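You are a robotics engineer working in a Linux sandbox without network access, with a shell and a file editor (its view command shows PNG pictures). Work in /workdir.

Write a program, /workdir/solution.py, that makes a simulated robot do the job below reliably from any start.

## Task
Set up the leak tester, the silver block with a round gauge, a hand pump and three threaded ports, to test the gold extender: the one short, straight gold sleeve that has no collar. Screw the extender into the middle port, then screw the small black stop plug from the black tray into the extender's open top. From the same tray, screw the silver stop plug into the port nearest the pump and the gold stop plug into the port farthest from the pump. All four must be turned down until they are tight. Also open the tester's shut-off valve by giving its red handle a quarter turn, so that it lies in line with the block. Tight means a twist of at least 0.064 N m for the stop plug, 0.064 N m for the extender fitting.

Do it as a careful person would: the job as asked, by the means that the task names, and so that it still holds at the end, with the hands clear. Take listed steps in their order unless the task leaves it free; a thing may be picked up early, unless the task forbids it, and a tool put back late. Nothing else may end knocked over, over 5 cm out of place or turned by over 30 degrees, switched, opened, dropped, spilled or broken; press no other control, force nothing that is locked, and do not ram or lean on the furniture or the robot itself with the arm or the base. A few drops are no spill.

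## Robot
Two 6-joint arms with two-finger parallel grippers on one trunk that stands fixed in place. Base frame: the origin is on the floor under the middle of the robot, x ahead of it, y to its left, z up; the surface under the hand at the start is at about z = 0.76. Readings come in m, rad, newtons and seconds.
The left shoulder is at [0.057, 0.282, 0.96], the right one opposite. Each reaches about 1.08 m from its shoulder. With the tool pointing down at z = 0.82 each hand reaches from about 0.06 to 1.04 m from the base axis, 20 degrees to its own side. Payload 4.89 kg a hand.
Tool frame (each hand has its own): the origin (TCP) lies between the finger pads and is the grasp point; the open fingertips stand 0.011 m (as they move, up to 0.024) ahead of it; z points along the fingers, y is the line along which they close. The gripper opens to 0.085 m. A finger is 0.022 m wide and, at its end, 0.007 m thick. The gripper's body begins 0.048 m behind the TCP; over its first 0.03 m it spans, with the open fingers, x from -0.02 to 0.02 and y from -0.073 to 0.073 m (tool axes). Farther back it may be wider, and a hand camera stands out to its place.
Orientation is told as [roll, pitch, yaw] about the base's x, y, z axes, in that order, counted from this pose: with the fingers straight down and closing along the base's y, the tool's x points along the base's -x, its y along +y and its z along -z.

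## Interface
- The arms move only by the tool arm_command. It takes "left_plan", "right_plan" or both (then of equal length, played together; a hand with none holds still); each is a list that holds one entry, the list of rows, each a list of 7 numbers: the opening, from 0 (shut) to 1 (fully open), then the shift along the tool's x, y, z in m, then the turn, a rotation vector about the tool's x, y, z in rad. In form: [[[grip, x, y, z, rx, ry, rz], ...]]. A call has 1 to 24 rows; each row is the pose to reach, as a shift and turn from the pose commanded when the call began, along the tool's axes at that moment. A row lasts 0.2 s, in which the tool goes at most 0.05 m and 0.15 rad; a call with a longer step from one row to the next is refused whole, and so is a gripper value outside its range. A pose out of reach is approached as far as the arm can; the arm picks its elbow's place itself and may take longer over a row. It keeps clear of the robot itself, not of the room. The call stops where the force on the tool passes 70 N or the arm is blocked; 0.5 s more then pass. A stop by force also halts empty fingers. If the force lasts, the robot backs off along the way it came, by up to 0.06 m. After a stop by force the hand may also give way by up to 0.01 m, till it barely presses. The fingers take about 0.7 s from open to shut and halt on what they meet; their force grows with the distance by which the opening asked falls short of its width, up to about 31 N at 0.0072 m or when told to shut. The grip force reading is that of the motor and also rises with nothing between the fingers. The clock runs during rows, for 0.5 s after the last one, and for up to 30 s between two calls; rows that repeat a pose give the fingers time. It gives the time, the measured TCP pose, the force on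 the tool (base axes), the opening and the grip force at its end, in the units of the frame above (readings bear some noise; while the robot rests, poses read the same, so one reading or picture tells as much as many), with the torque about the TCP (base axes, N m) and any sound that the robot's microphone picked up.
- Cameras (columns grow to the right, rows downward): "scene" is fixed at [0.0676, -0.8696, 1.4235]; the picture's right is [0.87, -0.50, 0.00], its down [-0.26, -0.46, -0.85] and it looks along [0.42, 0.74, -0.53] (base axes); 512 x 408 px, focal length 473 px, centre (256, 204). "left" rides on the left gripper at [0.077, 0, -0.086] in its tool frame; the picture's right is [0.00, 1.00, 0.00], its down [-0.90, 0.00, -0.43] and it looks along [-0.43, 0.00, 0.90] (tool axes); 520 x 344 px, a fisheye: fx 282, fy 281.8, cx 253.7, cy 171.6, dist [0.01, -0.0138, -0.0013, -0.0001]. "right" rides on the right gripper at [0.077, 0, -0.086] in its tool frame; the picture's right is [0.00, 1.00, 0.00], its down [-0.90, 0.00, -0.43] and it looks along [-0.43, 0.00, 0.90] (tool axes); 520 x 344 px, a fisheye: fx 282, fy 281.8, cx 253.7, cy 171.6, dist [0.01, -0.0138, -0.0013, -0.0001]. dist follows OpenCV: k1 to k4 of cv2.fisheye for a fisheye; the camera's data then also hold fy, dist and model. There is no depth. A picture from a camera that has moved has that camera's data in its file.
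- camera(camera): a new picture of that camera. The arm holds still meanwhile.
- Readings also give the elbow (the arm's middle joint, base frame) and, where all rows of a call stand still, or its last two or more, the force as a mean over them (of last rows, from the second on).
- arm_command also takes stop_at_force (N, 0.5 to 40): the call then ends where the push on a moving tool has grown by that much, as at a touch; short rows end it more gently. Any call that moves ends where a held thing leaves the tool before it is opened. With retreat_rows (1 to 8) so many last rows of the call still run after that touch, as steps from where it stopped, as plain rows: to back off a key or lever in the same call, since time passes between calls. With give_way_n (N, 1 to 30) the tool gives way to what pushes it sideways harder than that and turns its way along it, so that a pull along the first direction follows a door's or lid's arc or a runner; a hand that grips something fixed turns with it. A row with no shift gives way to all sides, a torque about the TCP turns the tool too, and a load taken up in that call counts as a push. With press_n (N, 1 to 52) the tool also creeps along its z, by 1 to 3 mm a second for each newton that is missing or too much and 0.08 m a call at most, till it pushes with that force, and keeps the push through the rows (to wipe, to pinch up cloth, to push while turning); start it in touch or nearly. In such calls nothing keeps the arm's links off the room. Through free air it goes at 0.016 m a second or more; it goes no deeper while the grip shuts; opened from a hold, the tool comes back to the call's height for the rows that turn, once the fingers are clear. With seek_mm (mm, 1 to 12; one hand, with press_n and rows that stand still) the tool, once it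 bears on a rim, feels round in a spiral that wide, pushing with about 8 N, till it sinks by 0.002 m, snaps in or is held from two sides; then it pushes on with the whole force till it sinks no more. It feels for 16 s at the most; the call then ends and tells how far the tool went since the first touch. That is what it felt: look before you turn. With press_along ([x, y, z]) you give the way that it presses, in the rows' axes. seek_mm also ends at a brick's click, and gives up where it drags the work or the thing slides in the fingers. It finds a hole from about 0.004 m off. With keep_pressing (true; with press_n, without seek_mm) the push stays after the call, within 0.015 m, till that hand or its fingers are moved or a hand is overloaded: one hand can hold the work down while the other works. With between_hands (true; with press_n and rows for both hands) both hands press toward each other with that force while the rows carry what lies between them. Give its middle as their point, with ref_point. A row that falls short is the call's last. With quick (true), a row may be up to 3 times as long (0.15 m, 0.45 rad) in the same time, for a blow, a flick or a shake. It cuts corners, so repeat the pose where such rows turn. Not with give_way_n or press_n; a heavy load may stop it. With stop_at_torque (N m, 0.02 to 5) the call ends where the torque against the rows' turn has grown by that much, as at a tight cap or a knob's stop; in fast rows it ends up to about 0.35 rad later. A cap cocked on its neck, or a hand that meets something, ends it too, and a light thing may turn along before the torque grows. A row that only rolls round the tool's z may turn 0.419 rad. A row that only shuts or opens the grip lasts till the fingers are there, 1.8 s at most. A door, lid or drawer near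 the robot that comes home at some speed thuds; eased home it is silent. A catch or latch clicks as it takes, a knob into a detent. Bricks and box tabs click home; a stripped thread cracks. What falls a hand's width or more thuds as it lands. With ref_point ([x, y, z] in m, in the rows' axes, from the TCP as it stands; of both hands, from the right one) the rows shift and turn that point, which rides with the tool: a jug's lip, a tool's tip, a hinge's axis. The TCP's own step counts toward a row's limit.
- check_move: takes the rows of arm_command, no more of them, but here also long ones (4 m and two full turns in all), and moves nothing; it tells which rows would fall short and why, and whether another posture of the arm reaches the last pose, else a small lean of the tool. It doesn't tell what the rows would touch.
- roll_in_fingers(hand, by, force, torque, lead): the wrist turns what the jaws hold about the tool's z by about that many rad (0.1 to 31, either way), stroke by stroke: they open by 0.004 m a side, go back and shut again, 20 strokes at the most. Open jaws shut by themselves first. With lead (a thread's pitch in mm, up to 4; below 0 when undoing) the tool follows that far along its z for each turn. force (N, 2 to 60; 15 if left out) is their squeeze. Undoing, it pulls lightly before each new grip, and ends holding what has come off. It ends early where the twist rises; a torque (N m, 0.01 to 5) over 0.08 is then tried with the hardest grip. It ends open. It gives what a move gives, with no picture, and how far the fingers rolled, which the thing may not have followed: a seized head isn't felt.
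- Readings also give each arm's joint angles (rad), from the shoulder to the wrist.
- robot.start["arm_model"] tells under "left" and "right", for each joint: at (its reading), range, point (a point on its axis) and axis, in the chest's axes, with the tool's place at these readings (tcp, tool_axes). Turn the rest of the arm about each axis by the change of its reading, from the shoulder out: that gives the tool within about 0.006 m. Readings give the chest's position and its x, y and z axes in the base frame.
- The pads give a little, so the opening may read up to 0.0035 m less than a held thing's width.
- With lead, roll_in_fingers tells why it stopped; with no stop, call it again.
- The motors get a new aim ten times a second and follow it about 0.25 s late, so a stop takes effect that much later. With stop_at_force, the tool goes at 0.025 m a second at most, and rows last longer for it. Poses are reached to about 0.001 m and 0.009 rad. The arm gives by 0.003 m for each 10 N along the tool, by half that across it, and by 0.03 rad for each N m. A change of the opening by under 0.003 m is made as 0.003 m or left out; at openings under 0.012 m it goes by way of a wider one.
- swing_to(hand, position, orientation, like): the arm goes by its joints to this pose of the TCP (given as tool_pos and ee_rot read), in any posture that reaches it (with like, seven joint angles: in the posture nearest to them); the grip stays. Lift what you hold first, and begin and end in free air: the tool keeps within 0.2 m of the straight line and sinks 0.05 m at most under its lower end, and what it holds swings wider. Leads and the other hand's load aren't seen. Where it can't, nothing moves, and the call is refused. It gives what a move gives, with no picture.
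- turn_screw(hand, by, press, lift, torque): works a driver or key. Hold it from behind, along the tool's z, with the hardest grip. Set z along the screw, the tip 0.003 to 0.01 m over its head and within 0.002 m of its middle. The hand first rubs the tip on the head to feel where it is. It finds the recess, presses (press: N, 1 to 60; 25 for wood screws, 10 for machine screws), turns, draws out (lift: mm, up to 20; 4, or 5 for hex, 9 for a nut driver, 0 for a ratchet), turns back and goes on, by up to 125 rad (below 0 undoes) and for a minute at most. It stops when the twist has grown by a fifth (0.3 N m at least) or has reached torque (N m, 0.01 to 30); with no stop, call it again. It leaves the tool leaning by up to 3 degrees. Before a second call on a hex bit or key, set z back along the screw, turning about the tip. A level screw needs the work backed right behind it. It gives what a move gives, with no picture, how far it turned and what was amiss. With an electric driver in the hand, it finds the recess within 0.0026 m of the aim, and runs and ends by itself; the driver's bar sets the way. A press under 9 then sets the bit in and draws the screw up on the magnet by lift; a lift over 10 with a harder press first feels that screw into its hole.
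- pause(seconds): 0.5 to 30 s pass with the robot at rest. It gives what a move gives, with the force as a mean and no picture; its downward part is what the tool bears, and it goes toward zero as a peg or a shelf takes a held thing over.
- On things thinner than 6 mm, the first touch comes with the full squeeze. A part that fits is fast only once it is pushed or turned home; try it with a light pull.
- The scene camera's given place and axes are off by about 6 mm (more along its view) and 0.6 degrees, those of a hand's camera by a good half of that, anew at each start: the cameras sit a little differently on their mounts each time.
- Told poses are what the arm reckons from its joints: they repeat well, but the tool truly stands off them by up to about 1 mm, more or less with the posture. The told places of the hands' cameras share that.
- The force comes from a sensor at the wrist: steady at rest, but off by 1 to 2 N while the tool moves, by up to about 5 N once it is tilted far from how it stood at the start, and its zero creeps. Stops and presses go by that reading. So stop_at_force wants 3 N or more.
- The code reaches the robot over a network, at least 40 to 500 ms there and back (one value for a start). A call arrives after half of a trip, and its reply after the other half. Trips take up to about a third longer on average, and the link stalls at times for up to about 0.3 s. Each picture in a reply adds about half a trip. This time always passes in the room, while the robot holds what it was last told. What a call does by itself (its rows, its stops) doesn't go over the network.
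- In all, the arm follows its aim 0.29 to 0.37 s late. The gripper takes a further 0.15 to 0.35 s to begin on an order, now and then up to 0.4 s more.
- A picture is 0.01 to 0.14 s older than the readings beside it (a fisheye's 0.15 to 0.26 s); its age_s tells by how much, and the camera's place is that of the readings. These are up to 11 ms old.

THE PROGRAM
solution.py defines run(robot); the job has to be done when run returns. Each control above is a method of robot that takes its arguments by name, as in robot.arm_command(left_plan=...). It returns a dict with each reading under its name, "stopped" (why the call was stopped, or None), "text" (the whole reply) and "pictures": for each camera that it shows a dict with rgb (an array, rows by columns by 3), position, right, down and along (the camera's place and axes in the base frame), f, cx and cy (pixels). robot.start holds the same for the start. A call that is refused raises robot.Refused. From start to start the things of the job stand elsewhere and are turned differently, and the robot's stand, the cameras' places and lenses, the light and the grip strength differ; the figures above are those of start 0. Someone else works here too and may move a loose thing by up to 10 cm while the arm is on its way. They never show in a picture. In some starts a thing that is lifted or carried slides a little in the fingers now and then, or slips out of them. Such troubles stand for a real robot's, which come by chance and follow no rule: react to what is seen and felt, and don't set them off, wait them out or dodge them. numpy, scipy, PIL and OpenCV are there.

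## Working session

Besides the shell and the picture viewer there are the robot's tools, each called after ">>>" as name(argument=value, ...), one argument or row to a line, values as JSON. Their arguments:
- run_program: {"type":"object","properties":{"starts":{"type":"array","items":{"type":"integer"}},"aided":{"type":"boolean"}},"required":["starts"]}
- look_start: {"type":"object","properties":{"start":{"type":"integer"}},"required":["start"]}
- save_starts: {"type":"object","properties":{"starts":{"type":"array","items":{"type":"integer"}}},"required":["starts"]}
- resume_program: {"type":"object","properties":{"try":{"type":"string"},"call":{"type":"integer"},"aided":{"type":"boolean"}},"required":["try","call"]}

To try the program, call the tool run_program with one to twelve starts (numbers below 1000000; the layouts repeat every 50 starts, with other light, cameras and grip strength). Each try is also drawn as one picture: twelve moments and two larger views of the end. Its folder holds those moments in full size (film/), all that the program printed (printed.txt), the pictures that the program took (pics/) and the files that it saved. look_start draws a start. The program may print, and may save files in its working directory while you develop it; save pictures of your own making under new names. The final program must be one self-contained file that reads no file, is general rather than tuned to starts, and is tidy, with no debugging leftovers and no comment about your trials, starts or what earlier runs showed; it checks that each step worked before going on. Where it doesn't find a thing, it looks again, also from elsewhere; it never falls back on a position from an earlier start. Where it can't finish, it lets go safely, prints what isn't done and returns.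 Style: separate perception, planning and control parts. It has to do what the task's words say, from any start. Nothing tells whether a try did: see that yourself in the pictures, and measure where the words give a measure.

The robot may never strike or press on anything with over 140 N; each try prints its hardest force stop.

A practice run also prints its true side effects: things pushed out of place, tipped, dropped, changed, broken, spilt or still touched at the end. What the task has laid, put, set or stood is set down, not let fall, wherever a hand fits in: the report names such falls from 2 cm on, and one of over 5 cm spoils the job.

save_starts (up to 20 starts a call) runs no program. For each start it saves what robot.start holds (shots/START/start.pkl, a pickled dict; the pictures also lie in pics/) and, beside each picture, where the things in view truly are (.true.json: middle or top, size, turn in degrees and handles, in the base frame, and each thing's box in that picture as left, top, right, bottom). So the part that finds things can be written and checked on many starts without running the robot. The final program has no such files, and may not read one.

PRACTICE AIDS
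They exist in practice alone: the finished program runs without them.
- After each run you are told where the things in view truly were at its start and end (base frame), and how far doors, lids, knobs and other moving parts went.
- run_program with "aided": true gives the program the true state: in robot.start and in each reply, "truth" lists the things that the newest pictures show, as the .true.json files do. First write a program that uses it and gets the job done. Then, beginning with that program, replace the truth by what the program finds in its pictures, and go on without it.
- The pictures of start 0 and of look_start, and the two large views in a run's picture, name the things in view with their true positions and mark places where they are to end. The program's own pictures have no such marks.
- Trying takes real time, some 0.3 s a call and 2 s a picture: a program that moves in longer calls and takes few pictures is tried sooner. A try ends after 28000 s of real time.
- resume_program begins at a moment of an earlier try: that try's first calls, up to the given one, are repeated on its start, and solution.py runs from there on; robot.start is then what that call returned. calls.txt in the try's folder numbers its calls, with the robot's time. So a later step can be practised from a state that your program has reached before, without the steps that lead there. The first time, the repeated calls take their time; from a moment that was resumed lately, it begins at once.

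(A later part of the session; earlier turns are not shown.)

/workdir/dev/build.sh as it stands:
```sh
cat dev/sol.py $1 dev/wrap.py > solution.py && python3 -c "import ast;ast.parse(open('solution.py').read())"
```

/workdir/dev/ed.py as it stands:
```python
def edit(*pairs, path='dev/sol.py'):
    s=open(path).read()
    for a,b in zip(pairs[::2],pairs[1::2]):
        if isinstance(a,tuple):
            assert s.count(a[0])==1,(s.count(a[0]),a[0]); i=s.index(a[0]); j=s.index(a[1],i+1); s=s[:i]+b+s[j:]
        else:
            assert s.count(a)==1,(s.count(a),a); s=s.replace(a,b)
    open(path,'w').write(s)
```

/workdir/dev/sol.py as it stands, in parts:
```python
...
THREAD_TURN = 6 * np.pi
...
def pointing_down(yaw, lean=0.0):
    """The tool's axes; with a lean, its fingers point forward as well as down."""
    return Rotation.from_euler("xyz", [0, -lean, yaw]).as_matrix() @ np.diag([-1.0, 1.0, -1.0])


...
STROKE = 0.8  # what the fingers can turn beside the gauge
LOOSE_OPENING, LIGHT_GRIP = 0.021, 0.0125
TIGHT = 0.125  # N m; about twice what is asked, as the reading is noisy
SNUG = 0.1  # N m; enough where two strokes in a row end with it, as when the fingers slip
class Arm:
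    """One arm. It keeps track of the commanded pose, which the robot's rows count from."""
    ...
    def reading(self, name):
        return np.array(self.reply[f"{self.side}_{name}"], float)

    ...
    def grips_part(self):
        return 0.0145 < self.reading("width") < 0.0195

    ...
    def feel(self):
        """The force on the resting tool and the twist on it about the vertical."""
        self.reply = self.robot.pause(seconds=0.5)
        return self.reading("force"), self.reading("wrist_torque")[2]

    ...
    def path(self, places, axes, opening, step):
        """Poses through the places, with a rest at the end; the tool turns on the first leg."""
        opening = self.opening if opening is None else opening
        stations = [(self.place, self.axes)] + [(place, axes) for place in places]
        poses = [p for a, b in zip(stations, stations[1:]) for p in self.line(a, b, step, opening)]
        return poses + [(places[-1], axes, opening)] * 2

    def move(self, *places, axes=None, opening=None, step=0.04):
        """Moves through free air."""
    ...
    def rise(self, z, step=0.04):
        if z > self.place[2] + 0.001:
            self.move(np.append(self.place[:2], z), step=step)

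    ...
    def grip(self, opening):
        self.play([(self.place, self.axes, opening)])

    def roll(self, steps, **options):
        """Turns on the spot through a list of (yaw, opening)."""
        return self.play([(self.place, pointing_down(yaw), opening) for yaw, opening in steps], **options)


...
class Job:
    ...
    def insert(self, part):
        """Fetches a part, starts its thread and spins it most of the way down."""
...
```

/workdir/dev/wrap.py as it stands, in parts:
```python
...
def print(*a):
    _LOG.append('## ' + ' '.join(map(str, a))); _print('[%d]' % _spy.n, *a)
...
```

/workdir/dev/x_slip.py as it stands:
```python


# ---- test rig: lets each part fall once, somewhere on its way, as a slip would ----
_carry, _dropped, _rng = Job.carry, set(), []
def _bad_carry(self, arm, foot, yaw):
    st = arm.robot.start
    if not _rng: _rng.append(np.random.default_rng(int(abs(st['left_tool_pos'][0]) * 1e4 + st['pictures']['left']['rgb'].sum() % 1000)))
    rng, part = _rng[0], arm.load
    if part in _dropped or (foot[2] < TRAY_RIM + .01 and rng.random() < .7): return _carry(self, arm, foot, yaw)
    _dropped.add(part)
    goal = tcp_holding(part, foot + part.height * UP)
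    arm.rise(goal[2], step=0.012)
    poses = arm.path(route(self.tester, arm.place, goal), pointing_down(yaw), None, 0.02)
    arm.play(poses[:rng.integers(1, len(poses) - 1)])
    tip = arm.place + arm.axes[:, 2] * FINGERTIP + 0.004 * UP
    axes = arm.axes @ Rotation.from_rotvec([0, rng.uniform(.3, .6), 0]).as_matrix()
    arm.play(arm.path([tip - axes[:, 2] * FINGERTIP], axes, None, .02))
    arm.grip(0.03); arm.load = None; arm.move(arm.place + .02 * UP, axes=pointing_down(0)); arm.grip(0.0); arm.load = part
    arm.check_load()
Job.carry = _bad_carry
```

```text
truly, at the start (base frame, m): second test port middle [0.545, 0.105, 0.796], turned -90.0 degrees; extender fitting middle [0.532, -0.277, 0.77], turned 1.0 degrees; first test port middle [0.545, 0.151, 0.796], turned -90.0 degrees; third test port middle [0.545, 0.059, 0.796], turned -90.0 degrees; shut-off valve middle [0.583, 0.185, 0.809], turned to 90.0 degrees (shut 0.0, open 90.0); air pump plunger middle [0.583, 0.223, 0.92], slid to -0.0 (shut 0.0, open 0.05); poly bag middle [0.58, -0.118, 0.769], turned -90.0 degrees; poly bag middle [0.569, -0.168, 0.77], turned -90.0 degrees; poly bag middle [0.633, -0.123, 0.772], turned -90.0 degrees; elbow fitting swivel middle [0.566, -0.204, 0.769], turned to -0.0 degrees (shut 0.0, open 360.0); poly bag middle [0.619, -0.164, 0.772], turned -91.0 degrees; elbow fitting middle [0.581, -0.206, 0.769], turned -90.0 degrees; elbow fitting swivel middle [0.566, -0.224, 0.769], turned to -0.0 degrees (shut 0.0, open 360.0); elbow fitting swivel middle [0.604, -0.202, 0.769], turned to -0.0 degrees (shut 0.0, open 360.0); elbow fitting middle [0.581, -0.225, 0.769], turned -90.0 degrees; elbow fitting middle [0.619, -0.202, 0.77], turned -45.0 degrees
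truly, at the end (base frame, m): second test port middle [0.545, 0.105, 0.796], turned -90.0 degrees; extender fitting middle [0.545, 0.105, 0.806], turned 25.0 degrees; first test port middle [0.545, 0.151, 0.796], turned -90.0 degrees; third test port middle [0.545, 0.059, 0.796], turned -90.0 degrees; shut-off valve middle [0.583, 0.185, 0.809], turned to -0.0 degrees (shut 0.0, open 90.0); fitting collar middle [0.553, -0.493, 0.776], turned -90.0 degrees; zip bag middle [0.567, -0.592, 0.766], turned -91.0 degrees; fitting collar middle [0.545, -0.465, 0.774], turned -18.0 degrees; barbed fitting middle [0.553, -0.493, 0.771], turned -90.0 degrees; used elbow fitting swivel middle [0.553, 0.656, 0.773], turned to -0.0 degrees (shut 0.0, open 360.0); used elbow fitting middle [0.568, 0.657, 0.772], turned -84.0 degrees; zip bag middle [0.588, -0.63, 0.765], turned -90.0 degrees; fitting collar middle [0.544, -0.437, 0.774], turned -16.0 degrees; zip bag middle [0.587, -0.546, 0.764], turned -90.0 degrees; zip bag middle [0.606, -0.609, 0.77], turned -94.0 degrees; fitting collar middle [0.57, -0.466, 0.774], turned 10.0 degrees
truly, parts that move: shut-off valve turns from 0 (shut) to 90 (open) degrees: 90 at the start, -0 to 90 on the way, -0 at the end; air pump plunger slides from 0 (shut) to 50 (open) mm: -0 at the start, -0 to -0 on the way, -0 at the end; elbow fitting swivel turns from 0 (shut) to 360 (open) degrees: -0 at the start, -0 to -0 on the way, -0 at the end; elbow fitting swivel turns from 0 (shut) to 360 (open) degrees: -0 at the start, -0 to -0 on the way, -0 at the end; elbow fitting swivel turns from 0 (shut) to 360 (open) degrees: -0 at the start, -0 to -0 on the way, -0 at the end; vent button slides from 0 (shut) to 3 (open) mm: -0 at the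 start, -0 to -0 on the way, -0 at the end; used elbow fitting swivel turns from 0 (shut) to 360 (open) degrees: -0 at the start, -0 to -0 on the way, -0 at the end; elbow fitting swivel turns from 0 (shut) to 360 (open) degrees: -0 at the start, -0 to -0 on the way, -0 at the end
[5] Done: find the leak tester.
[153] Done: screw the extender into the middle port.
[235] Done: screw the black plug into the extender.
[303] Done: screw the silver plug in near the pump.
[373] Done: screw the gold plug in far from the pump.
[385] Done: open the shut-off valve.

start 69: the program ran to its end; ended at 672 s after 342 calls; force stops 0; side effects: none; picture: runs/023_start69/film.png
truly, at the start (base frame, m): second test port middle [0.495, 0.105, 0.796], turned -90.0 degrees; extender fitting middle [0.456, -0.248, 0.77], turned 22.0 degrees; first test port middle [0.495, 0.151, 0.796], turned -90.0 degrees; third test port middle [0.495, 0.059, 0.796], turned -90.0 degrees; shut-off valve middle [0.533, 0.185, 0.809], turned to 90.0 degrees (shut 0.0, open 90.0); air pump plunger middle [0.533, 0.223, 0.92], slid to -0.0 (shut 0.0, open 0.05); reservoir cap middle [0.73, 0.395, 0.946], turned -90.0 degrees; bottle cap middle [0.77, 0.185, 0.943], turned -102.0 degrees; bottle cap middle [0.79, 0.28, 0.943], turned -80.0 degrees; funnel middle [0.655, 0.245, 0.822], turned -90.0 degrees; radiator middle [0.525, 0.395, 0.778], turned -87.0 degrees; poly bag middle [0.583, -0.123, 0.772], turned -90.0 degrees; poly bag middle [0.569, -0.164, 0.772], turned -91.0 degrees; elbow fitting swivel middle [0.554, -0.202, 0.769], turned to -0.0 degrees (shut 0.0, open 360.0); elbow fitting swivel middle [0.516, -0.204, 0.769], turned to -0.0 degrees (shut 0.0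, open 360.0); poly bag middle [0.519, -0.168, 0.77], turned -90.0 degrees
truly, at the end (base frame, m): second test port middle [0.495, 0.105, 0.796], turned -90.0 degrees; extender fitting middle [0.495, 0.105, 0.806], turned 46.0 degrees; first test port middle [0.495, 0.151, 0.796], turned -90.0 degrees; third test port middle [0.495, 0.059, 0.796], turned -90.0 degrees; shut-off valve middle [0.533, 0.185, 0.809], turned to -0.0 degrees (shut 0.0, open 90.0); fitting collar middle [0.503, -0.493, 0.776], turned -90.0 degrees; zip bag middle [0.517, -0.592, 0.766], turned -91.0 degrees; barbed fitting middle [0.503, -0.493, 0.771], turned -90.0 degrees; fitting collar middle [0.495, -0.465, 0.774], turned -18.0 degrees; used elbow fitting swivel middle [0.503, 0.656, 0.773], turned to -0.0 degrees (shut 0.0, open 360.0); zip bag middle [0.556, -0.609, 0.77], turned -94.0 degrees; zip bag middle [0.537, -0.546, 0.764], turned -90.0 degrees; used elbow fitting middle [0.518, 0.657, 0.772], turned -84.0 degrees; zip bag middle [0.538, -0.63, 0.765], turned -90.0 degrees; fitting collar middle [0.52, -0.466, 0.774], turned 10.0 degrees; fitting collar middle [0.494, -0.437, 0.774], turned -16.0 degrees
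truly, parts that move: shut-off valve turns from 0 (shut) to 90 (open) degrees: 90 at the start, -0 to 90 on the way, -0 at the end; air pump plunger slides from 0 (shut) to 50 (open) mm: -0 at the start, -0 to -0 on the way, -0 at the end; elbow fitting swivel turns from 0 (shut) to 360 (open) degrees: -0 at the start, -0 to -0 on the way, -0 at the end; elbow fitting swivel turns from 0 (shut) to 360 (open) degrees: -0 at the start, -0 to -0 on the way, -0 at the end; vent button slides from 0 (shut) to 3 (open) mm: -0 at the start, -0 to -0 on the way, -0 at the end; used elbow fitting swivel turns from 0 (shut) to 360 (open) degrees: -0 at the start, -0 to -0 on the way, -0 at the end; elbow fitting swivel turns from 0 (shut) to 360 (open) degrees: -0 at the start, -0 to -0 on the way, -0 at the end; elbow fitting swivel turns from 0 (shut) to 360 (open) degrees: -0 at the start, -0 to -0 on the way, -0 at the end
[5] Done: find the leak tester.
[97] Done: screw the extender into the middle port.
[187] Done: screw the black plug into the extender.
[263] Done: screw the silver plug in near the pump.
[328] Done: screw the gold plug in far from the pump.
[340] Done: open the shut-off valve.

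start 71: the program ran to its end; ended at 684 s after 340 calls; force stops 0; side effects: none; picture: runs/023_start71/film.png
truly, at the start (base frame, m): second test port middle [0.795, 0.155, 0.796], turned -90.0 degrees; extender fitting middle [0.774, -0.277, 0.77], turned -25.0 degrees; first test port middle [0.795, 0.201, 0.796], turned -90.0 degrees; third test port middle [0.795, 0.109, 0.796], turned -90.0 degrees; shut-off valve middle [0.833, 0.235, 0.809], turned to 90.0 degrees (shut 0.0, open 90.0); air pump plunger middle [0.833, 0.273, 0.92], slid to -0.0 (shut 0.0, open 0.05); stop plug middle [0.647, 0.011, 0.769], turned -37.0 degrees; stop plug middle [0.629, 0.07, 0.769], turned -72.0 degrees
truly, at the end (base frame, m): second test port middle [0.795, 0.155, 0.796], turned -90.0 degrees; extender fitting middle [0.795, 0.155, 0.806], turned -3.0 degrees; first test port middle [0.795, 0.201, 0.796], turned -90.0 degrees; third test port middle [0.795, 0.109, 0.796], turned -90.0 degrees; shut-off valve middle [0.833, 0.235, 0.809], turned to -0.0 degrees (shut 0.0, open 90.0)
truly, parts that move: shut-off valve turns from 0 (shut) to 90 (open) degrees: 90 at the start, -0 to 90 on the way, -0 at the end; air pump plunger slides from 0 (shut) to 50 (open) mm: -0 at the start, -0 to -0 on the way, -0 at the end; vent button slides from 0 (shut) to 3 (open) mm: -0 at the start, -0 to -0 on the way, -0 at the end; elbow fitting swivel turns from 0 (shut) to 360 (open) degrees: -0 at the start, -0 to -0 on the way, -0 at the end; elbow fitting swivel turns from 0 (shut) to 360 (open) degrees: -0 at the start, -0 to -0 on the way, -0 at the end; elbow fitting swivel turns from 0 (shut) to 360 (open) degrees: -0 at the start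, -0 to -0 on the way, -0 at the end; elbow fitting swivel turns from 0 (shut) to 360 (open) degrees: -0 at the start, -0 to -0 on the way, -0 at the end; elbow fitting swivel turns from 0 (shut) to 360 (open) degrees: 0 at the start, 0 to 0 on the way, 0 at the end
[5] Done: find the leak tester.
[125] Done: screw the extender into the middle port.
[203] Done: screw the black plug into the extender.
[267] Done: screw the silver plug in near the pump.
[326] Done: screw the gold plug in far from the pump.
[338] Done: open the shut-off valve.

start 72: the program ran to its end; ended at 666 s after 312 calls; force stops 0; side effects: none; picture: runs/023_start72/film.png
truly, at the start (base frame, m): second test port middle [0.495, 0.205, 0.796], turned -90.0 degrees; extender fitting middle [0.522, -0.199, 0.77], turned 2.0 degrees; first test port middle [0.495, 0.251, 0.796], turned -90.0 degrees; third test port middle [0.495, 0.159, 0.796], turned -90.0 degrees; shut-off valve middle [0.533, 0.285, 0.809], turned to 90.0 degrees (shut 0.0, open 90.0); reservoir cap middle [0.73, 0.495, 0.946], turned -90.0 degrees; bottle cap middle [0.79, 0.38, 0.943], turned -80.0 degrees; air pump plunger middle [0.533, 0.323, 0.92], slid to -0.0 (shut 0.0, open 0.05); bottle cap middle [0.77, 0.285, 0.943], turned -102.0 degrees; coolant bottle middle [0.79, 0.38, 0.854], turned -80.0 degrees; funnel middle [0.655, 0.345, 0.822], turned -90.0 degrees; flow wheel middle [0.725, 0.595, 0.814], turned to 0.0 degrees (shut 0.0, open 360.0); distilled water bottle middle [0.77, 0.285, 0.854], turned -102.0 degrees; radiator middle [0.525, 0.494, 0.778], turned -87.0 degrees; radiator fan middle [0.802, 0.65, 0.85], turned to 0.0 degrees (shut 0.0, open 360.0); cleaning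 cloth middle [0.584, 0.653, 0.763], its own corners [[0.518, 0.719, 0.761], [0.518, 0.713, 0.763], [0.522, 0.714, 0.764], [0.525, 0.717, 0.766]], 26% lying open
truly, at the end (base frame, m): second test port middle [0.495, 0.205, 0.796], turned -90.0 degrees; extender fitting middle [0.495, 0.205, 0.806], turned 24.0 degrees; first test port middle [0.495, 0.251, 0.796], turned -90.0 degrees; third test port middle [0.495, 0.159, 0.796], turned -90.0 degrees; shut-off valve middle [0.533, 0.285, 0.809], turned to -0.0 degrees (shut 0.0, open 90.0); air pump plunger middle [0.533, 0.323, 0.92], slid to -0.0 (shut 0.0, open 0.05); zip bag middle [0.538, -0.53, 0.765], turned -90.0 degrees; zip bag middle [0.517, -0.492, 0.766], turned -91.0 degrees; radiator middle [0.525, 0.494, 0.778], turned -87.0 degrees; zip bag middle [0.533, -0.556, 0.764], turned -90.0 degrees; zip bag middle [0.556, -0.509, 0.77], turned -94.0 degrees; zip bag middle [0.557, -0.492, 0.766], turned -90.0 degrees; zip bag middle [0.537, -0.446, 0.764], turned -90.0 degrees; fitting collar middle [0.503, -0.393, 0.776], turned -90.0 degrees; barbed fitting middle [0.503, -0.393, 0.771], turned -90.0 degrees; reservoir cap middle [0.73, 0.495, 0.946], turned -90.0 degrees
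truly, parts that move: shut-off valve turns from 0 (shut) to 90 (open) degrees: 90 at the start, -0 to 90 on the way, -0 at the end; air pump plunger slides from 0 (shut) to 50 (open) mm: -0 at the start, -0 to -0 on the way, -0 at the end; flow wheel turns from 0 (shut) to 360 (open) degrees: 0 at the start, 0 to 0 on the way, 0 at the end; radiator fan turns from 0 (shut) to 360 (open) degrees: 0 at the start, 0 to 0 on the way, 0 at the end; vent button slides from 0 (shut) to 3 (open) mm: -0 at the start, -0 to -0 on the way, -0 at the end; elbow fitting swivel turns from 0 (shut) to 360 (open) degrees: -0 at the start, -0 to -0 on the way, -0 at the end; elbow fitting swivel turns from 0 (shut) to 360 (open) degrees: -0 at the start, -0 to -0 on the way, -0 at the end; elbow fitting swivel turns from 0 (shut) to 360 (open) degrees: -0 at the start, -0 to -0 on the way, -0 at the end
[5] Done: find the leak tester.
[92] Done: screw the extender into the middle port.
[174] Done: screw the black plug into the extender.
[238] Done: screw the silver plug in near the pump.
[298] Done: screw the gold plug in far from the pump.
[310] Done: open the shut-off valve.

start 73: the program ran to its end; ended at 773 s after 384 calls; force stops 0; side effects: none; picture: runs/023_start73/film.png
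truly, at the start (base frame, m): second test port middle [0.645, 0.205, 0.796], turned -90.0 degrees; extender fitting middle [0.602, -0.402, 0.77], turned -65.0 degrees; first test port middle [0.645, 0.251, 0.796], turned -90.0 degrees; third test port middle [0.645, 0.159, 0.796], turned -90.0 degrees; shut-off valve middle [0.683, 0.285, 0.809], turned to 90.0 degrees (shut 0.0, open 90.0); air pump plunger middle [0.683, 0.323, 0.92], slid to -0.0 (shut 0.0, open 0.05); radiator middle [0.675, 0.495, 0.778], turned -87.0 degrees; reservoir cap middle [0.88, 0.495, 0.946], turned -90.0 degrees; elbow fitting swivel middle [0.666, -0.124, 0.769], turned to -0.0 degrees (shut 0.0, open 360.0); elbow fitting swivel middle [0.666, -0.104, 0.769], turned to -0.0 degrees (shut 0.0, open 360.0); elbow fitting swivel middle [0.668, -0.144, 0.769], turned to -0.0 degrees (shut 0.0, open 360.0); elbow fitting middle [0.681, -0.125, 0.769], turned -90.0 degrees; funnel middle [0.805, 0.345, 0.822], turned -90.0 degrees; elbow fitting middle [0.681, -0.105, 0.769], turned -90.0 degrees; poly bag middle [0.669, -0.068, 0.77], turned -90.0 degrees; elbow fitting middle [0.683, -0.145, 0.769], turned -88.0 degrees
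truly, at the end (base frame, m): second test port middle [0.645, 0.205, 0.796], turned -90.0 degrees; extender fitting middle [0.645, 0.205, 0.806], turned -42.0 degrees; first test port middle [0.645, 0.251, 0.796], turned -90.0 degrees; third test port middle [0.645, 0.159, 0.796], turned -90.0 degrees; shut-off valve middle [0.683, 0.285, 0.809], turned to -0.0 degrees (shut 0.0, open 90.0); zip bag middle [0.667, -0.492, 0.766], turned -91.0 degrees; zip bag middle [0.688, -0.53, 0.765], turned -90.0 degrees; air pump plunger middle [0.683, 0.323, 0.92], slid to -0.0 (shut 0.0, open 0.05); radiator middle [0.675, 0.495, 0.778], turned -87.0 degrees; zip bag middle [0.684, -0.556, 0.764], turned -90.0 degrees; zip bag middle [0.706, -0.509, 0.77], turned -94.0 degrees; fitting collar middle [0.653, -0.393, 0.776], turned -90.0 degrees; zip bag middle [0.687, -0.446, 0.764], turned -90.0 degrees; zip bag middle [0.707, -0.491, 0.766], turned -90.0 degrees; barbed fitting middle [0.653, -0.393, 0.771], turned -90.0 degrees; fitting collar middle [0.645, -0.365, 0.774], turned -18.0 degrees
truly, parts that move: shut-off valve turns from 0 (shut) to 90 (open) degrees: 90 at the start, -0 to 90 on the way, -0 at the end; air pump plunger slides from 0 (shut) to 50 (open) mm: -0 at the start, -0 to -0 on the way, -0 at the end; elbow fitting swivel turns from 0 (shut) to 360 (open) degrees: -0 at the start, -0 to -0 on the way, -0 at the end; elbow fitting swivel turns from 0 (shut) to 360 (open) degrees: -0 at the start, -0 to -0 on the way, -0 at the end; elbow fitting swivel turns from 0 (shut) to 360 (open) degrees: -0 at the start, -0 to -0 on the way, -0 at the end; vent button slides from 0 (shut) to 3 (open) mm: -0 at the start, -0 to -0 on the way, -0 at the end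; elbow fitting swivel turns from 0 (shut) to 360 (open) degrees: -0 at the start, -0 to -0 on the way, -0 at the end; elbow fitting swivel turns from 0 (shut) to 360 (open) degrees: 0 at the start, 0 to 0 on the way, 0 at the end
[5] Done: find the leak tester.
[99] Done: screw the extender into the middle port.
[211] Done: screw the black plug into the extender.
[280] Done: screw the silver plug in near the pump.
[370] Done: screw the gold plug in far from the pump.
[382] Done: open the shut-off valve.

start 74: the program ran to its end; ended at 895 s after 392 calls; force stops 0; side effects: none; picture: runs/023_start74/film.png
truly, at the start (base frame, m): second test port middle [0.495, 0.205, 0.796], turned -90.0 degrees; extender fitting middle [0.517, -0.253, 0.77], turned 21.0 degrees; first test port middle [0.495, 0.251, 0.796], turned -90.0 degrees; third test port middle [0.495, 0.159, 0.796], turned -90.0 degrees; shut-off valve middle [0.533, 0.285, 0.809], turned to 90.0 degrees (shut 0.0, open 90.0); reservoir cap middle [0.73, 0.495, 0.946], turned -90.0 degrees; bottle cap middle [0.79, 0.38, 0.943], turned -80.0 degrees; air pump plunger middle [0.533, 0.323, 0.92], slid to -0.0 (shut 0.0, open 0.05); poly bag middle [0.583, -0.023, 0.772], turned -90.0 degrees; poly bag middle [0.569, -0.064, 0.772], turned -91.0 degrees; elbow fitting middle [0.57, -0.102, 0.77], turned -45.0 degrees; elbow fitting swivel middle [0.554, -0.102, 0.769], turned to -0.0 degrees (shut 0.0, open 360.0); poly bag middle [0.519, -0.068, 0.77], turned -90.0 degrees; elbow fitting middle [0.569, -0.121, 0.77], turned -67.0 degrees; elbow fitting middle [0.531, -0.106, 0.769], turned -90.0 degrees; elbow fitting swivel middle [0.554, -0.121, 0.769], turned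 to 0.0 degrees (shut 0.0, open 360.0)
truly, at the end (base frame, m): second test port middle [0.495, 0.205, 0.796], turned -90.0 degrees; extender fitting middle [0.495, 0.205, 0.806], turned 53.0 degrees; first test port middle [0.495, 0.251, 0.796], turned -90.0 degrees; third test port middle [0.495, 0.159, 0.796], turned -90.0 degrees; shut-off valve middle [0.533, 0.285, 0.809], turned to -0.0 degrees (shut 0.0, open 90.0); air pump plunger middle [0.533, 0.323, 0.92], slid to -0.0 (shut 0.0, open 0.05); radiator middle [0.525, 0.494, 0.778], turned -87.0 degrees; zip bag middle [0.538, -0.53, 0.765], turned -90.0 degrees; zip bag middle [0.517, -0.492, 0.766], turned -91.0 degrees; zip bag middle [0.533, -0.556, 0.764], turned -90.0 degrees; zip bag middle [0.556, -0.509, 0.77], turned -94.0 degrees; zip bag middle [0.557, -0.492, 0.766], turned -90.0 degrees; zip bag middle [0.537, -0.446, 0.764], turned -90.0 degrees; fitting collar middle [0.503, -0.393, 0.776], turned -90.0 degrees; barbed fitting middle [0.503, -0.393, 0.771], turned -90.0 degrees; reservoir cap middle [0.73, 0.495, 0.946], turned -90.0 degrees
truly, parts that move: shut-off valve turns from 0 (shut) to 90 (open) degrees: 90 at the start, -0 to 90 on the way, -0 at the end; air pump plunger slides from 0 (shut) to 50 (open) mm: -0 at the start, -0 to -0 on the way, -0 at the end; elbow fitting swivel turns from 0 (shut) to 360 (open) degrees: -0 at the start, -0 to -0 on the way, -0 at the end; elbow fitting swivel turns from 0 (shut) to 360 (open) degrees: 0 at the start, 0 to 0 on the way, 0 at the end; vent button slides from 0 (shut) to 3 (open) mm: -0 at the start, -0 to -0 on the way, -0 at the end; elbow fitting swivel turns from 0 (shut) to 360 (open) degrees: -0 at the start, -0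 to -0 on the way, -0 at the end; elbow fitting swivel turns from 0 (shut) to 360 (open) degrees: -0 at the start, -0 to -0 on the way, -0 at the end; elbow fitting swivel turns from 0 (shut) to 360 (open) degrees: -0 at the start, -0 to -0 on the way, -0 at the end
[5] Done: find the leak tester.
[93] Done: screw the extender into the middle port.
[214] Done: screw the black plug into the extender.
[308] Done: screw the silver plug in near the pump.
[378] Done: screw the gold plug in far from the pump.
[390] Done: open the shut-off valve.
```

```bash
cd /workdir; cat > dev/chk.py <<'EOF'
import sys,glob,re,numpy as np
for d in sorted(glob.glob('runs/'+sys.argv[1])):
    try: L=open(d+'/log.txt').read().split('\n')
    except FileNotFoundError: continue
    out=[];strokes=0;tz=None;free=0;fmax=(0,'');starts=0;ang=[];last={}
    prev=''
    for l in L:
        m=re.search(r'F\[(.*?)\] Tz(\S+)',l)
        if m:
            F=np.linalg.norm(eval(m[1]))
            if F>fmax[0]: fmax=(F,l.split()[2].split('<')[0]+l.split()[0])
            if 'feel<firm' in l:
                if 'firm' in prev: tz=float(m[2])-free
                else: free=float(m[2])
            if 'grip<firm' in l: strokes+=1
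            prev=l
        for t in re.findall(r"T\('(exte|stop)',(.*?)\)",l):
            v=eval(t[1])
            if 'tighten' in l: last=v
        if 'start_thread ->' in l: starts+=1
        if 'tighten ->' in l:
            out.append('%s(n%d s%d %.2f z%s y%s)'%(l.split()[2][0],starts,strokes,tz or 0,last and last[2],last and int(last[3])));strokes=starts=0;tz=None;last={}
        if 'handle_angle' in l: ang.append(l.split()[2])
    print(d[5:],*out,'Fmax %.0f %s'%fmax,ang[1:])
EOF
python3 dev/chk.py '02[23]*'
```

```text
022_start25 T(n1 s3 0.19 z0.806 y120) T(n1 s5 0.13 z0.817 y-43) T(n1 s6 0.14 z0.802 y-67) T(n1 s5 0.17 z0.802 y65) Fmax 8 probe392 ['0.0349']
022_start3 T(n1 s3 0.13 z0.807 y-167) T(n1 s3 0.18 z0.806 y-172) T(n1 s3 0.13 z0.802 y-55) T(n1 s4 0.13 z0.802 y41) Fmax 9 nudge257 ['0.0349']
022_start4 T(n1 s3 0.20 z0.806 y80) T(n1 s3 0.24 z0.817 y-64) T(n1 s3 0.23 z0.802 y-70) T(n1 s3 0.26 z0.802 y65) Fmax 8 nudge182 ['0.0349']
022_start5 T(n1 s5 0.13 z0.806 y-44) T(n1 s7 0.18 z0.817 y-48) T(n1 s9 0.20 z0.802 y-65) T(n1 s7 0.16 z0.802 y67) Fmax 8 probe435 ['0.0']
022_start7 T(n1 s3 0.17 z0.806 y-2) T(n1 s3 0.24 z0.817 y-49) T(n1 s3 0.23 z0.802 y-71) T(n1 s3 0.18 z0.802 y67) Fmax 6 nudge182 ['0.0175']
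022_start8 T(n1 s3 0.21 z0.806 y-22) T(n1 s3 0.18 z0.817 y-50) T(n1 s3 0.16 z0.802 y-50) T(n1 s4 0.26 z0.802 y66) Fmax 8 nudge241 ['0.0349']
023_start60 T(n1 s3 0.22 z0.806 y79) T(n1 s3 0.13 z0.817 y-53) T(n1 s3 0.14 z0.802 y-63) T(n1 s3 0.19 z0.802 y66) Fmax 8 roll124 ['0.0873']
023_start62 T(n1 s3 0.13 z0.806 y-103) T(n1 s7 0.14 z0.817 y-54) T(n1 s8 0.19 z0.802 y-59) T(n1 s6 0.19 z0.802 y68) Fmax 9 nudge121 ['0.0349']
023_start63 T(n1 s3 0.28 z0.807 y-82) T(n1 s7 0.21 z0.817 y-49) T(n1 s7 0.13 z0.802 y-60) T(n1 s9 0.18 z0.802 y64) Fmax 9 nudge216 ['0.0349']
023_start64 T(n1 s3 0.16 z0.806 y52) T(n1 s4 0.29 z0.817 y-63) T(n1 s3 0.17 z0.802 y-61) T(n1 s4 0.25 z0.802 y70) Fmax 8 nudge50 ['0.0524']
023_start66 T(n1 s4 0.13 z0.806 y-139) T(n1 s5 0.14 z0.817 y-36) T(n1 s6 0.17 z0.802 y-71) T(n1 s7 0.13 z0.802 y55) Fmax 9 nudge293 ['0.0']
023_start67 T(n1 s3 0.19 z0.806 y60) T(n1 s6 0.33 z0.817 y-64) T(n1 s6 0.23 z0.802 y-59) T(n1 s7 0.13 z0.802 y75) Fmax 7 nudge288 ['0.0349']
023_start68 T(n1 s7 0.16 z0.807 y25) T(n1 s4 0.13 z0.817 y-45) T(n1 s4 0.13 z0.802 y-49) T(n1 s4 0.13 z0.802 y67) Fmax 9 nudge186 ['0.0698']
023_start69 T(n1 s3 0.15 z0.807 y46) T(n1 s5 0.21 z0.817 y-65) T(n1 s5 0.16 z0.802 y-61) T(n1 s4 0.21 z0.802 y67) Fmax 9 nudge130 ['0.0']
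023_start71 T(n1 s3 0.16 z0.807 y-3) T(n1 s3 0.17 z0.817 y-49) T(n1 s3 0.17 z0.802 y-58) T(n1 s3 0.14 z0.802 y67) Fmax 10 probe333 ['0.0175']
023_start72 T(n1 s3 0.19 z0.807 y24) T(n1 s4 0.15 z0.817 y-48) T(n1 s4 0.13 z0.802 y-59) T(n1 s3 0.13 z0.802 y72) Fmax 12 probe305 ['0.0175']
023_start73 T(n1 s3 0.15 z0.807 y-42) T(n1 s6 0.17 z0.817 y-48) T(n1 s5 0.16 z0.802 y-66) T(n1 s7 0.14 z0.802 y68) Fmax 8 nudge147 ['0.0175']
023_start74 T(n1 s3 0.14 z0.807 y54) T(n1 s9 0.19 z0.817 y-64) T(n1 s7 0.20 z0.802 y-72) T(n1 s5 0.18 z0.802 y85) Fmax 10 nudge126 ['0.0175']
```

```bash
cd /workdir && grep -il "crack" runs/02[23]*/log.txt; grep -oh "sound[^|T]*" runs/02[23]*/log.txt | sort | uniq -c | head; python3 - <<'EOF'
import glob,re
for d in ['023_start67','023_start64','023_start63','022_start4','023_start68']:
    L=open('runs/'+d+'/log.txt').read().split('\n'); seq=[]
    for l in L:
        m=re.search(r'r\[(.*?)\] F\[(.*?)\] Tz(\S+)',l)
        if m and 'firm' in l: seq.append('%s%.2f:%s'%(l.split()[2][0],eval(m[1])[2],m[3]))
        if 'tighten ->' in l: print(d[-2:],*seq[-13:]); seq=[]
EOF
```

```text
67 r0.21:-0.01 r0.00:-0.01 r-0.20:0.01 r-0.30:0.01 r-0.40:0.05 f0.40:0.0 g0.40:0.01 r0.20:0.09 r0.16:0.08 r0.11:0.09 r0.06:0.07 r-0.04:0.23 f-0.04:0.19
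67 r0.01:0.01 r-0.19:0.0 r-0.39:0.0 f0.40:0.0 g0.40:0.01 r0.21:0.06 r0.11:0.09 r0.06:0.09 r0.01:0.11 f0.01:0.09 r-0.04:0.04 r-0.13:0.37 f-0.13:0.33
67 r-0.19:0.0 r-0.40:0.0 f0.41:-0.01 g0.41:-0.02 r0.21:0.0 r0.00:-0.01 r-0.19:0.0 r-0.39:0.04 f0.40:-0.01 g0.40:-0.03 r0.20:0.0 r0.01:0.25 f0.01:0.22
67 g0.40:-0.03 r0.20:0.01 r0.01:0.0 r-0.20:0.0 r-0.39:0.01 f0.41:-0.03 g0.41:-0.02 r0.20:0.09 f0.20:0.07 r0.15:0.07 f0.16:0.06 r0.11:0.11 f0.11:0.1
64 g0.40:0.01 r0.21:0.02 r0.01:0.02 r-0.19:0.02 r-0.39:0.01 f0.41:0.0 g0.41:-0.01 r0.21:0.07 r0.11:0.08 r0.06:0.1 f0.06:0.03 r-0.14:0.22 f-0.14:0.16
64 r0.20:0.05 r0.10:0.08 r0.06:0.09 r0.01:0.11 f0.01:0.11 r-0.04:0.11 f-0.04:0.1 r-0.09:0.12 f-0.09:0.12 r-0.14:0.12 f-0.14:0.11 r-0.19:0.29 f-0.19:0.29
64 r0.21:0.03 r0.11:0.07 r0.06:0.08 r0.01:0.1 f0.01:0.08 r-0.05:0.1 f-0.05:0.09 r-0.09:0.11 f-0.09:0.11 r-0.14:0.12 f-0.14:0.11 r-0.19:0.17 f-0.19:0.16
64 r-0.39:0.05 f0.41:-0.01 g0.41:0.0 r0.21:0.1 f0.21:0.09 r0.17:0.11 f0.17:0.1 r0.12:0.12 f0.12:0.11 r0.06:0.11 f0.06:0.11 r0.02:0.26 f0.02:0.24
63 r-0.40:0.01 f0.40:-0.01 g0.40:0.01 r0.20:0.01 r0.01:0.08 r-0.04:0.07 r-0.10:0.07 r-0.14:0.07 r-0.20:0.08 r-0.25:0.1 f-0.25:0.01 r-0.44:0.33 f-0.44:0.27
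63 r-0.40:0.02 f0.40:-0.02 g0.40:-0.02 r0.21:0.04 r0.10:0.06 r0.06:0.06 r0.01:0.08 f0.01:0.07 r-0.04:0.1 f-0.04:0.08 r-0.10:0.01 r-0.29:0.22 f-0.29:0.19
63 r0.11:0.05 r0.06:0.07 f0.06:0.07 r0.01:0.07 f0.01:0.08 r-0.04:0.09 f-0.04:0.08 r-0.09:0.1 f-0.09:0.09 r-0.14:0.09 f-0.14:0.08 r-0.19:0.11 f-0.19:0.1
63 g0.40:-0.01 r0.21:0.0 r0.01:0.0 r-0.19:0.02 r-0.39:0.08 f0.40:-0.01 g0.40:-0.01 r0.21:0.1 f0.21:0.07 r0.16:0.13 f0.16:0.07 r0.12:0.21 f0.12:0.17
t4 r-0.19:0.08 r-0.24:0.1 f-0.24:0.09 r-0.29:0.1 f-0.29:0.08 r-0.34:0.12 f-0.34:0.11 r-0.39:0.11 f-0.39:0.09 f0.41:-0.01 g0.41:0.01 r0.22:0.24 f0.22:0.19
t4 g0.41:-0.02 r0.21:0.04 r0.11:0.07 r0.01:0.1 f0.01:0.09 r-0.03:0.12 f-0.03:0.11 r-0.09:0.12 f-0.09:0.11 r-0.14:0.11 f-0.14:0.1 r-0.18:0.25 f-0.18:0.24
t4 r-0.19:0.07 r-0.24:0.09 f-0.24:0.07 r-0.29:0.1 f-0.29:0.1 r-0.34:0.11 f-0.34:0.1 r-0.39:0.11 f-0.39:0.09 f0.41:-0.01 g0.41:-0.01 r0.22:0.24 f0.22:0.22
t4 r0.01:0.02 r-0.19:0.07 r-0.24:0.09 r-0.29:0.09 r-0.33:0.11 f-0.34:0.11 r-0.38:0.11 f-0.38:0.1 f0.41:-0.01 g0.41:0.0 r0.21:0.02 r0.02:0.31 f0.02:0.25
68 f-0.38:0.11 f0.41:0.0 g0.41:0.01 r0.22:0.15 f0.22:0.1 r0.17:0.12 f0.17:0.07 r0.07:0.09 r0.01:0.06 r-0.09:0.1 f-0.09:0.04 r-0.18:0.21 f-0.18:0.16
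68 r-0.39:0.02 f0.41:-0.01 g0.41:-0.01 r0.21:0.02 r0.01:0.05 r-0.09:0.07 r-0.14:0.09 r-0.19:0.1 f-0.19:0.09 r-0.24:0.12 f-0.24:0.11 r-0.29:0.12 f-0.29:0.12
68 g0.41:-0.01 r0.21:0.04 r0.11:0.05 r0.01:0.04 r-0.09:0.07 r-0.14:0.1 f-0.14:0.04 r-0.24:0.1 f-0.24:0.05 r-0.34:0.11 f-0.34:0.11 r-0.39:0.18 f-0.39:0.12
68 f-0.39:0.1 f0.41:0.0 g0.41:0.0 r0.21:0.11 f0.21:0.06 r0.12:0.14 f0.11:0.12 r0.07:0.16 f0.06:0.11 r0.01:0.14 f0.01:0.12 r-0.04:0.15 f-0.04:0.13
```

```bash
cd /workdir && cat > /tmp/e2.py <<'EOF'
import sys; sys.path.insert(0,'dev')
from ed import edit
edit(('''def firm_stroke(arm''','''def push_valve'''),
'''def firm_stroke(arm, yaw, twist):
    """Turns on from a twist in ever smaller steps, by a stroke or up to TIGHT; gives the new twist."""
    _, free = arm.feel()
    arm.grip(0.0)
    angle, step = yaw + STROKE / 2, 0.2
    while arm.grips_part() and twist < TIGHT and angle > yaw - STROKE / 2 + 0.01:
        step = min(step, 0.2 if twist < 0.035 else 0.1 if twist < 0.075 else 0.04)
        arm.roll([(angle - step / 2, 0.0), (angle - step, 0.0)])
        angle -= step
        twist = arm.reading("wrist_torque")[2] - free
        if twist >= SNUG:
            twist = arm.feel()[1] - free
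    return twist


def tighten(arm, yaw):
    """Turns a started part until it is tight; tells whether that worked."""
    twist = 0.0
    for _ in range(int(1.2 * THREAD_TURN / STROKE)):
        earlier, twist = twist, firm_stroke(arm, yaw, twist)
        held = arm.grips_part()
        arm.grip(LOOSE_OPENING)
        if not held or twist >= TIGHT or min(twist, earlier) >= SNUG:
            return held
        arm.move(arm.place, axes=pointing_down(yaw + STROKE / 2))
    return False


'''))
EOF
python3 /tmp/e2.py; grep -n "Tz0.33" runs/023_start67/log.txt | cut -c1-120
cat > dev/x_twist.py <<'EOF'

def run(robot):
    arm = Arm(robot, 'left'); arm.opening = 0.0
    y = arm.reading('ee_rot')[2]
    for k in range(1, 6):
        arm.roll([(y - .1 * k + .05, 0.0), (y - .1 * k, 0.0)])
        print(arm.reading('wrist_torque')[2], [l for l in arm.reply['text'].split('\n') if 'sound' in l or 'crack' in l], arm.feel()[1])
    arm.grip(.024); arm.rise(.88)
EOF
sh dev/build.sh dev/x_twist.py
```

```text
258:192 L feel<firm_stroke<tighten t399.9 p[0.4938,0.1546,0.8408] r[-0.002,0.0,-0.134] F[-0.1,-0.1,0.5] Tz0.33 w0.0176 f  File "/tmp/e2.py", line 32
    '''))
        ^
SyntaxError: unmatched ')'
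```

```bash
cd /workdir && sed -i "s/^'''))$/''')/" /tmp/e2.py && python3 /tmp/e2.py && sh dev/build.sh dev/x_twist.py
```

```text
(no output)
```

>>> resume_program(
  try="023_start67",
  call=192,
  aided=true,
)

```text
start 67: the program ran to its end; ended at 415 s after 12 calls; force stops 0; side effects: none; picture: runs/024_start67/film.png
truly, at the start (base frame, m): second test port middle [0.495, 0.155, 0.796], turned -90.0 degrees; extender fitting middle [0.455, -0.239, 0.77], turned 27.0 degrees; first test port middle [0.495, 0.201, 0.796], turned -90.0 degrees; third test port middle [0.495, 0.109, 0.796], turned -90.0 degrees; shut-off valve middle [0.533, 0.235, 0.809], turned to 90.0 degrees (shut 0.0, open 90.0); air pump plunger middle [0.533, 0.273, 0.92], slid to -0.0 (shut 0.0, open 0.05); reservoir cap middle [0.73, 0.445, 0.946], turned -90.0 degrees; bottle cap middle [0.79, 0.33, 0.943], turned -80.0 degrees; bottle cap middle [0.77, 0.235, 0.943], turned -102.0 degrees; poly bag middle [0.583, -0.073, 0.772], turned -90.0 degrees; poly bag middle [0.569, -0.114, 0.772], turned -91.0 degrees; poly bag middle [0.53, -0.068, 0.769], turned -90.0 degrees; poly bag middle [0.519, -0.118, 0.77], turned -90.0 degrees; funnel middle [0.655, 0.295, 0.822], turned -90.0 degrees; elbow fitting middle [0.569, -0.152, 0.77], turned -45.0 degrees; elbow fitting swivel middle [0.554, -0.152, 0.769], turned to -0.0 degrees (shut 0.0, open 360.0)
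truly, at the end (base frame, m): second test port middle [0.495, 0.155, 0.796], turned -90.0 degrees; extender fitting middle [0.495, 0.155, 0.806], turned 60.0 degrees; first test port middle [0.495, 0.201, 0.796], turned -90.0 degrees; third test port middle [0.495, 0.109, 0.796], turned -90.0 degrees; shut-off valve middle [0.533, 0.235, 0.809], turned to 90.0 degrees (shut 0.0, open 90.0); stop plug middle [0.495, 0.155, 0.817], turned -64.0 degrees; vent button middle [0.54, 0.107, 0.792], slid to -0.0 (shut 0.0, open 0.003); air pump plunger middle [0.533, 0.273, 0.92], slid to -0.0 (shut 0.0, open 0.05); stop plug middle [0.357, 0.047, 0.769], turned -88.0 degrees; plug tray middle [0.35, 0.05, 0.767], turned -90.0 degrees; stop plug middle [0.347, 0.011, 0.769], turned -37.0 degrees; funnel middle [0.655, 0.295, 0.822], turned -90.0 degrees; poly bag middle [0.53, -0.068, 0.769], turned -90.0 degrees; weighing tray middle [0.733, 0.131, 0.768], turned -92.0 degrees; poly bag middle [0.583, -0.073, 0.772], turned -90.0 degrees; distilled water bottle middle [0.77, 0.235, 0.854], turned -102.0 degrees
truly, parts that move: shut-off valve turns from 0 (shut) to 90 (open) degrees: 90 at the start, 90 to 90 on the way, 90 at the end; air pump plunger slides from 0 (shut) to 50 (open) mm: -0 at the start, -0 to -0 on the way, -0 at the end; elbow fitting swivel turns from 0 (shut) to 360 (open) degrees: -0 at the start, -0 to -0 on the way, -0 at the end; vent button slides from 0 (shut) to 3 (open) mm: -0 at the start, -0 to -0 on the way, -0 at the end; used elbow fitting swivel turns from 0 (shut) to 360 (open) degrees: -0 at the start, -0 to -0 on the way, -0 at the end; elbow fitting swivel turns from 0 (shut) to 360 (open) degrees: -0 at the start, -0 to -0 on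 the way, -0 at the end; elbow fitting swivel turns from 0 (shut) to 360 (open) degrees: -0 at the start, -0 to -0 on the way, -0 at the end; elbow fitting swivel turns from 0 (shut) to 360 (open) degrees: -0 at the start, -0 to -0 on the way, -0 at the end
[2] 0.25 [] 0.24
[4] 0.17 [] 0.15
[6] 0.08 [] 0.06
[8] 0.16 [] 0.12
[10] 0.33 [] 0.3
```

```bash
cd /workdir; sh dev/build.sh dev/x_slip.py
```

```text
(no output)
```

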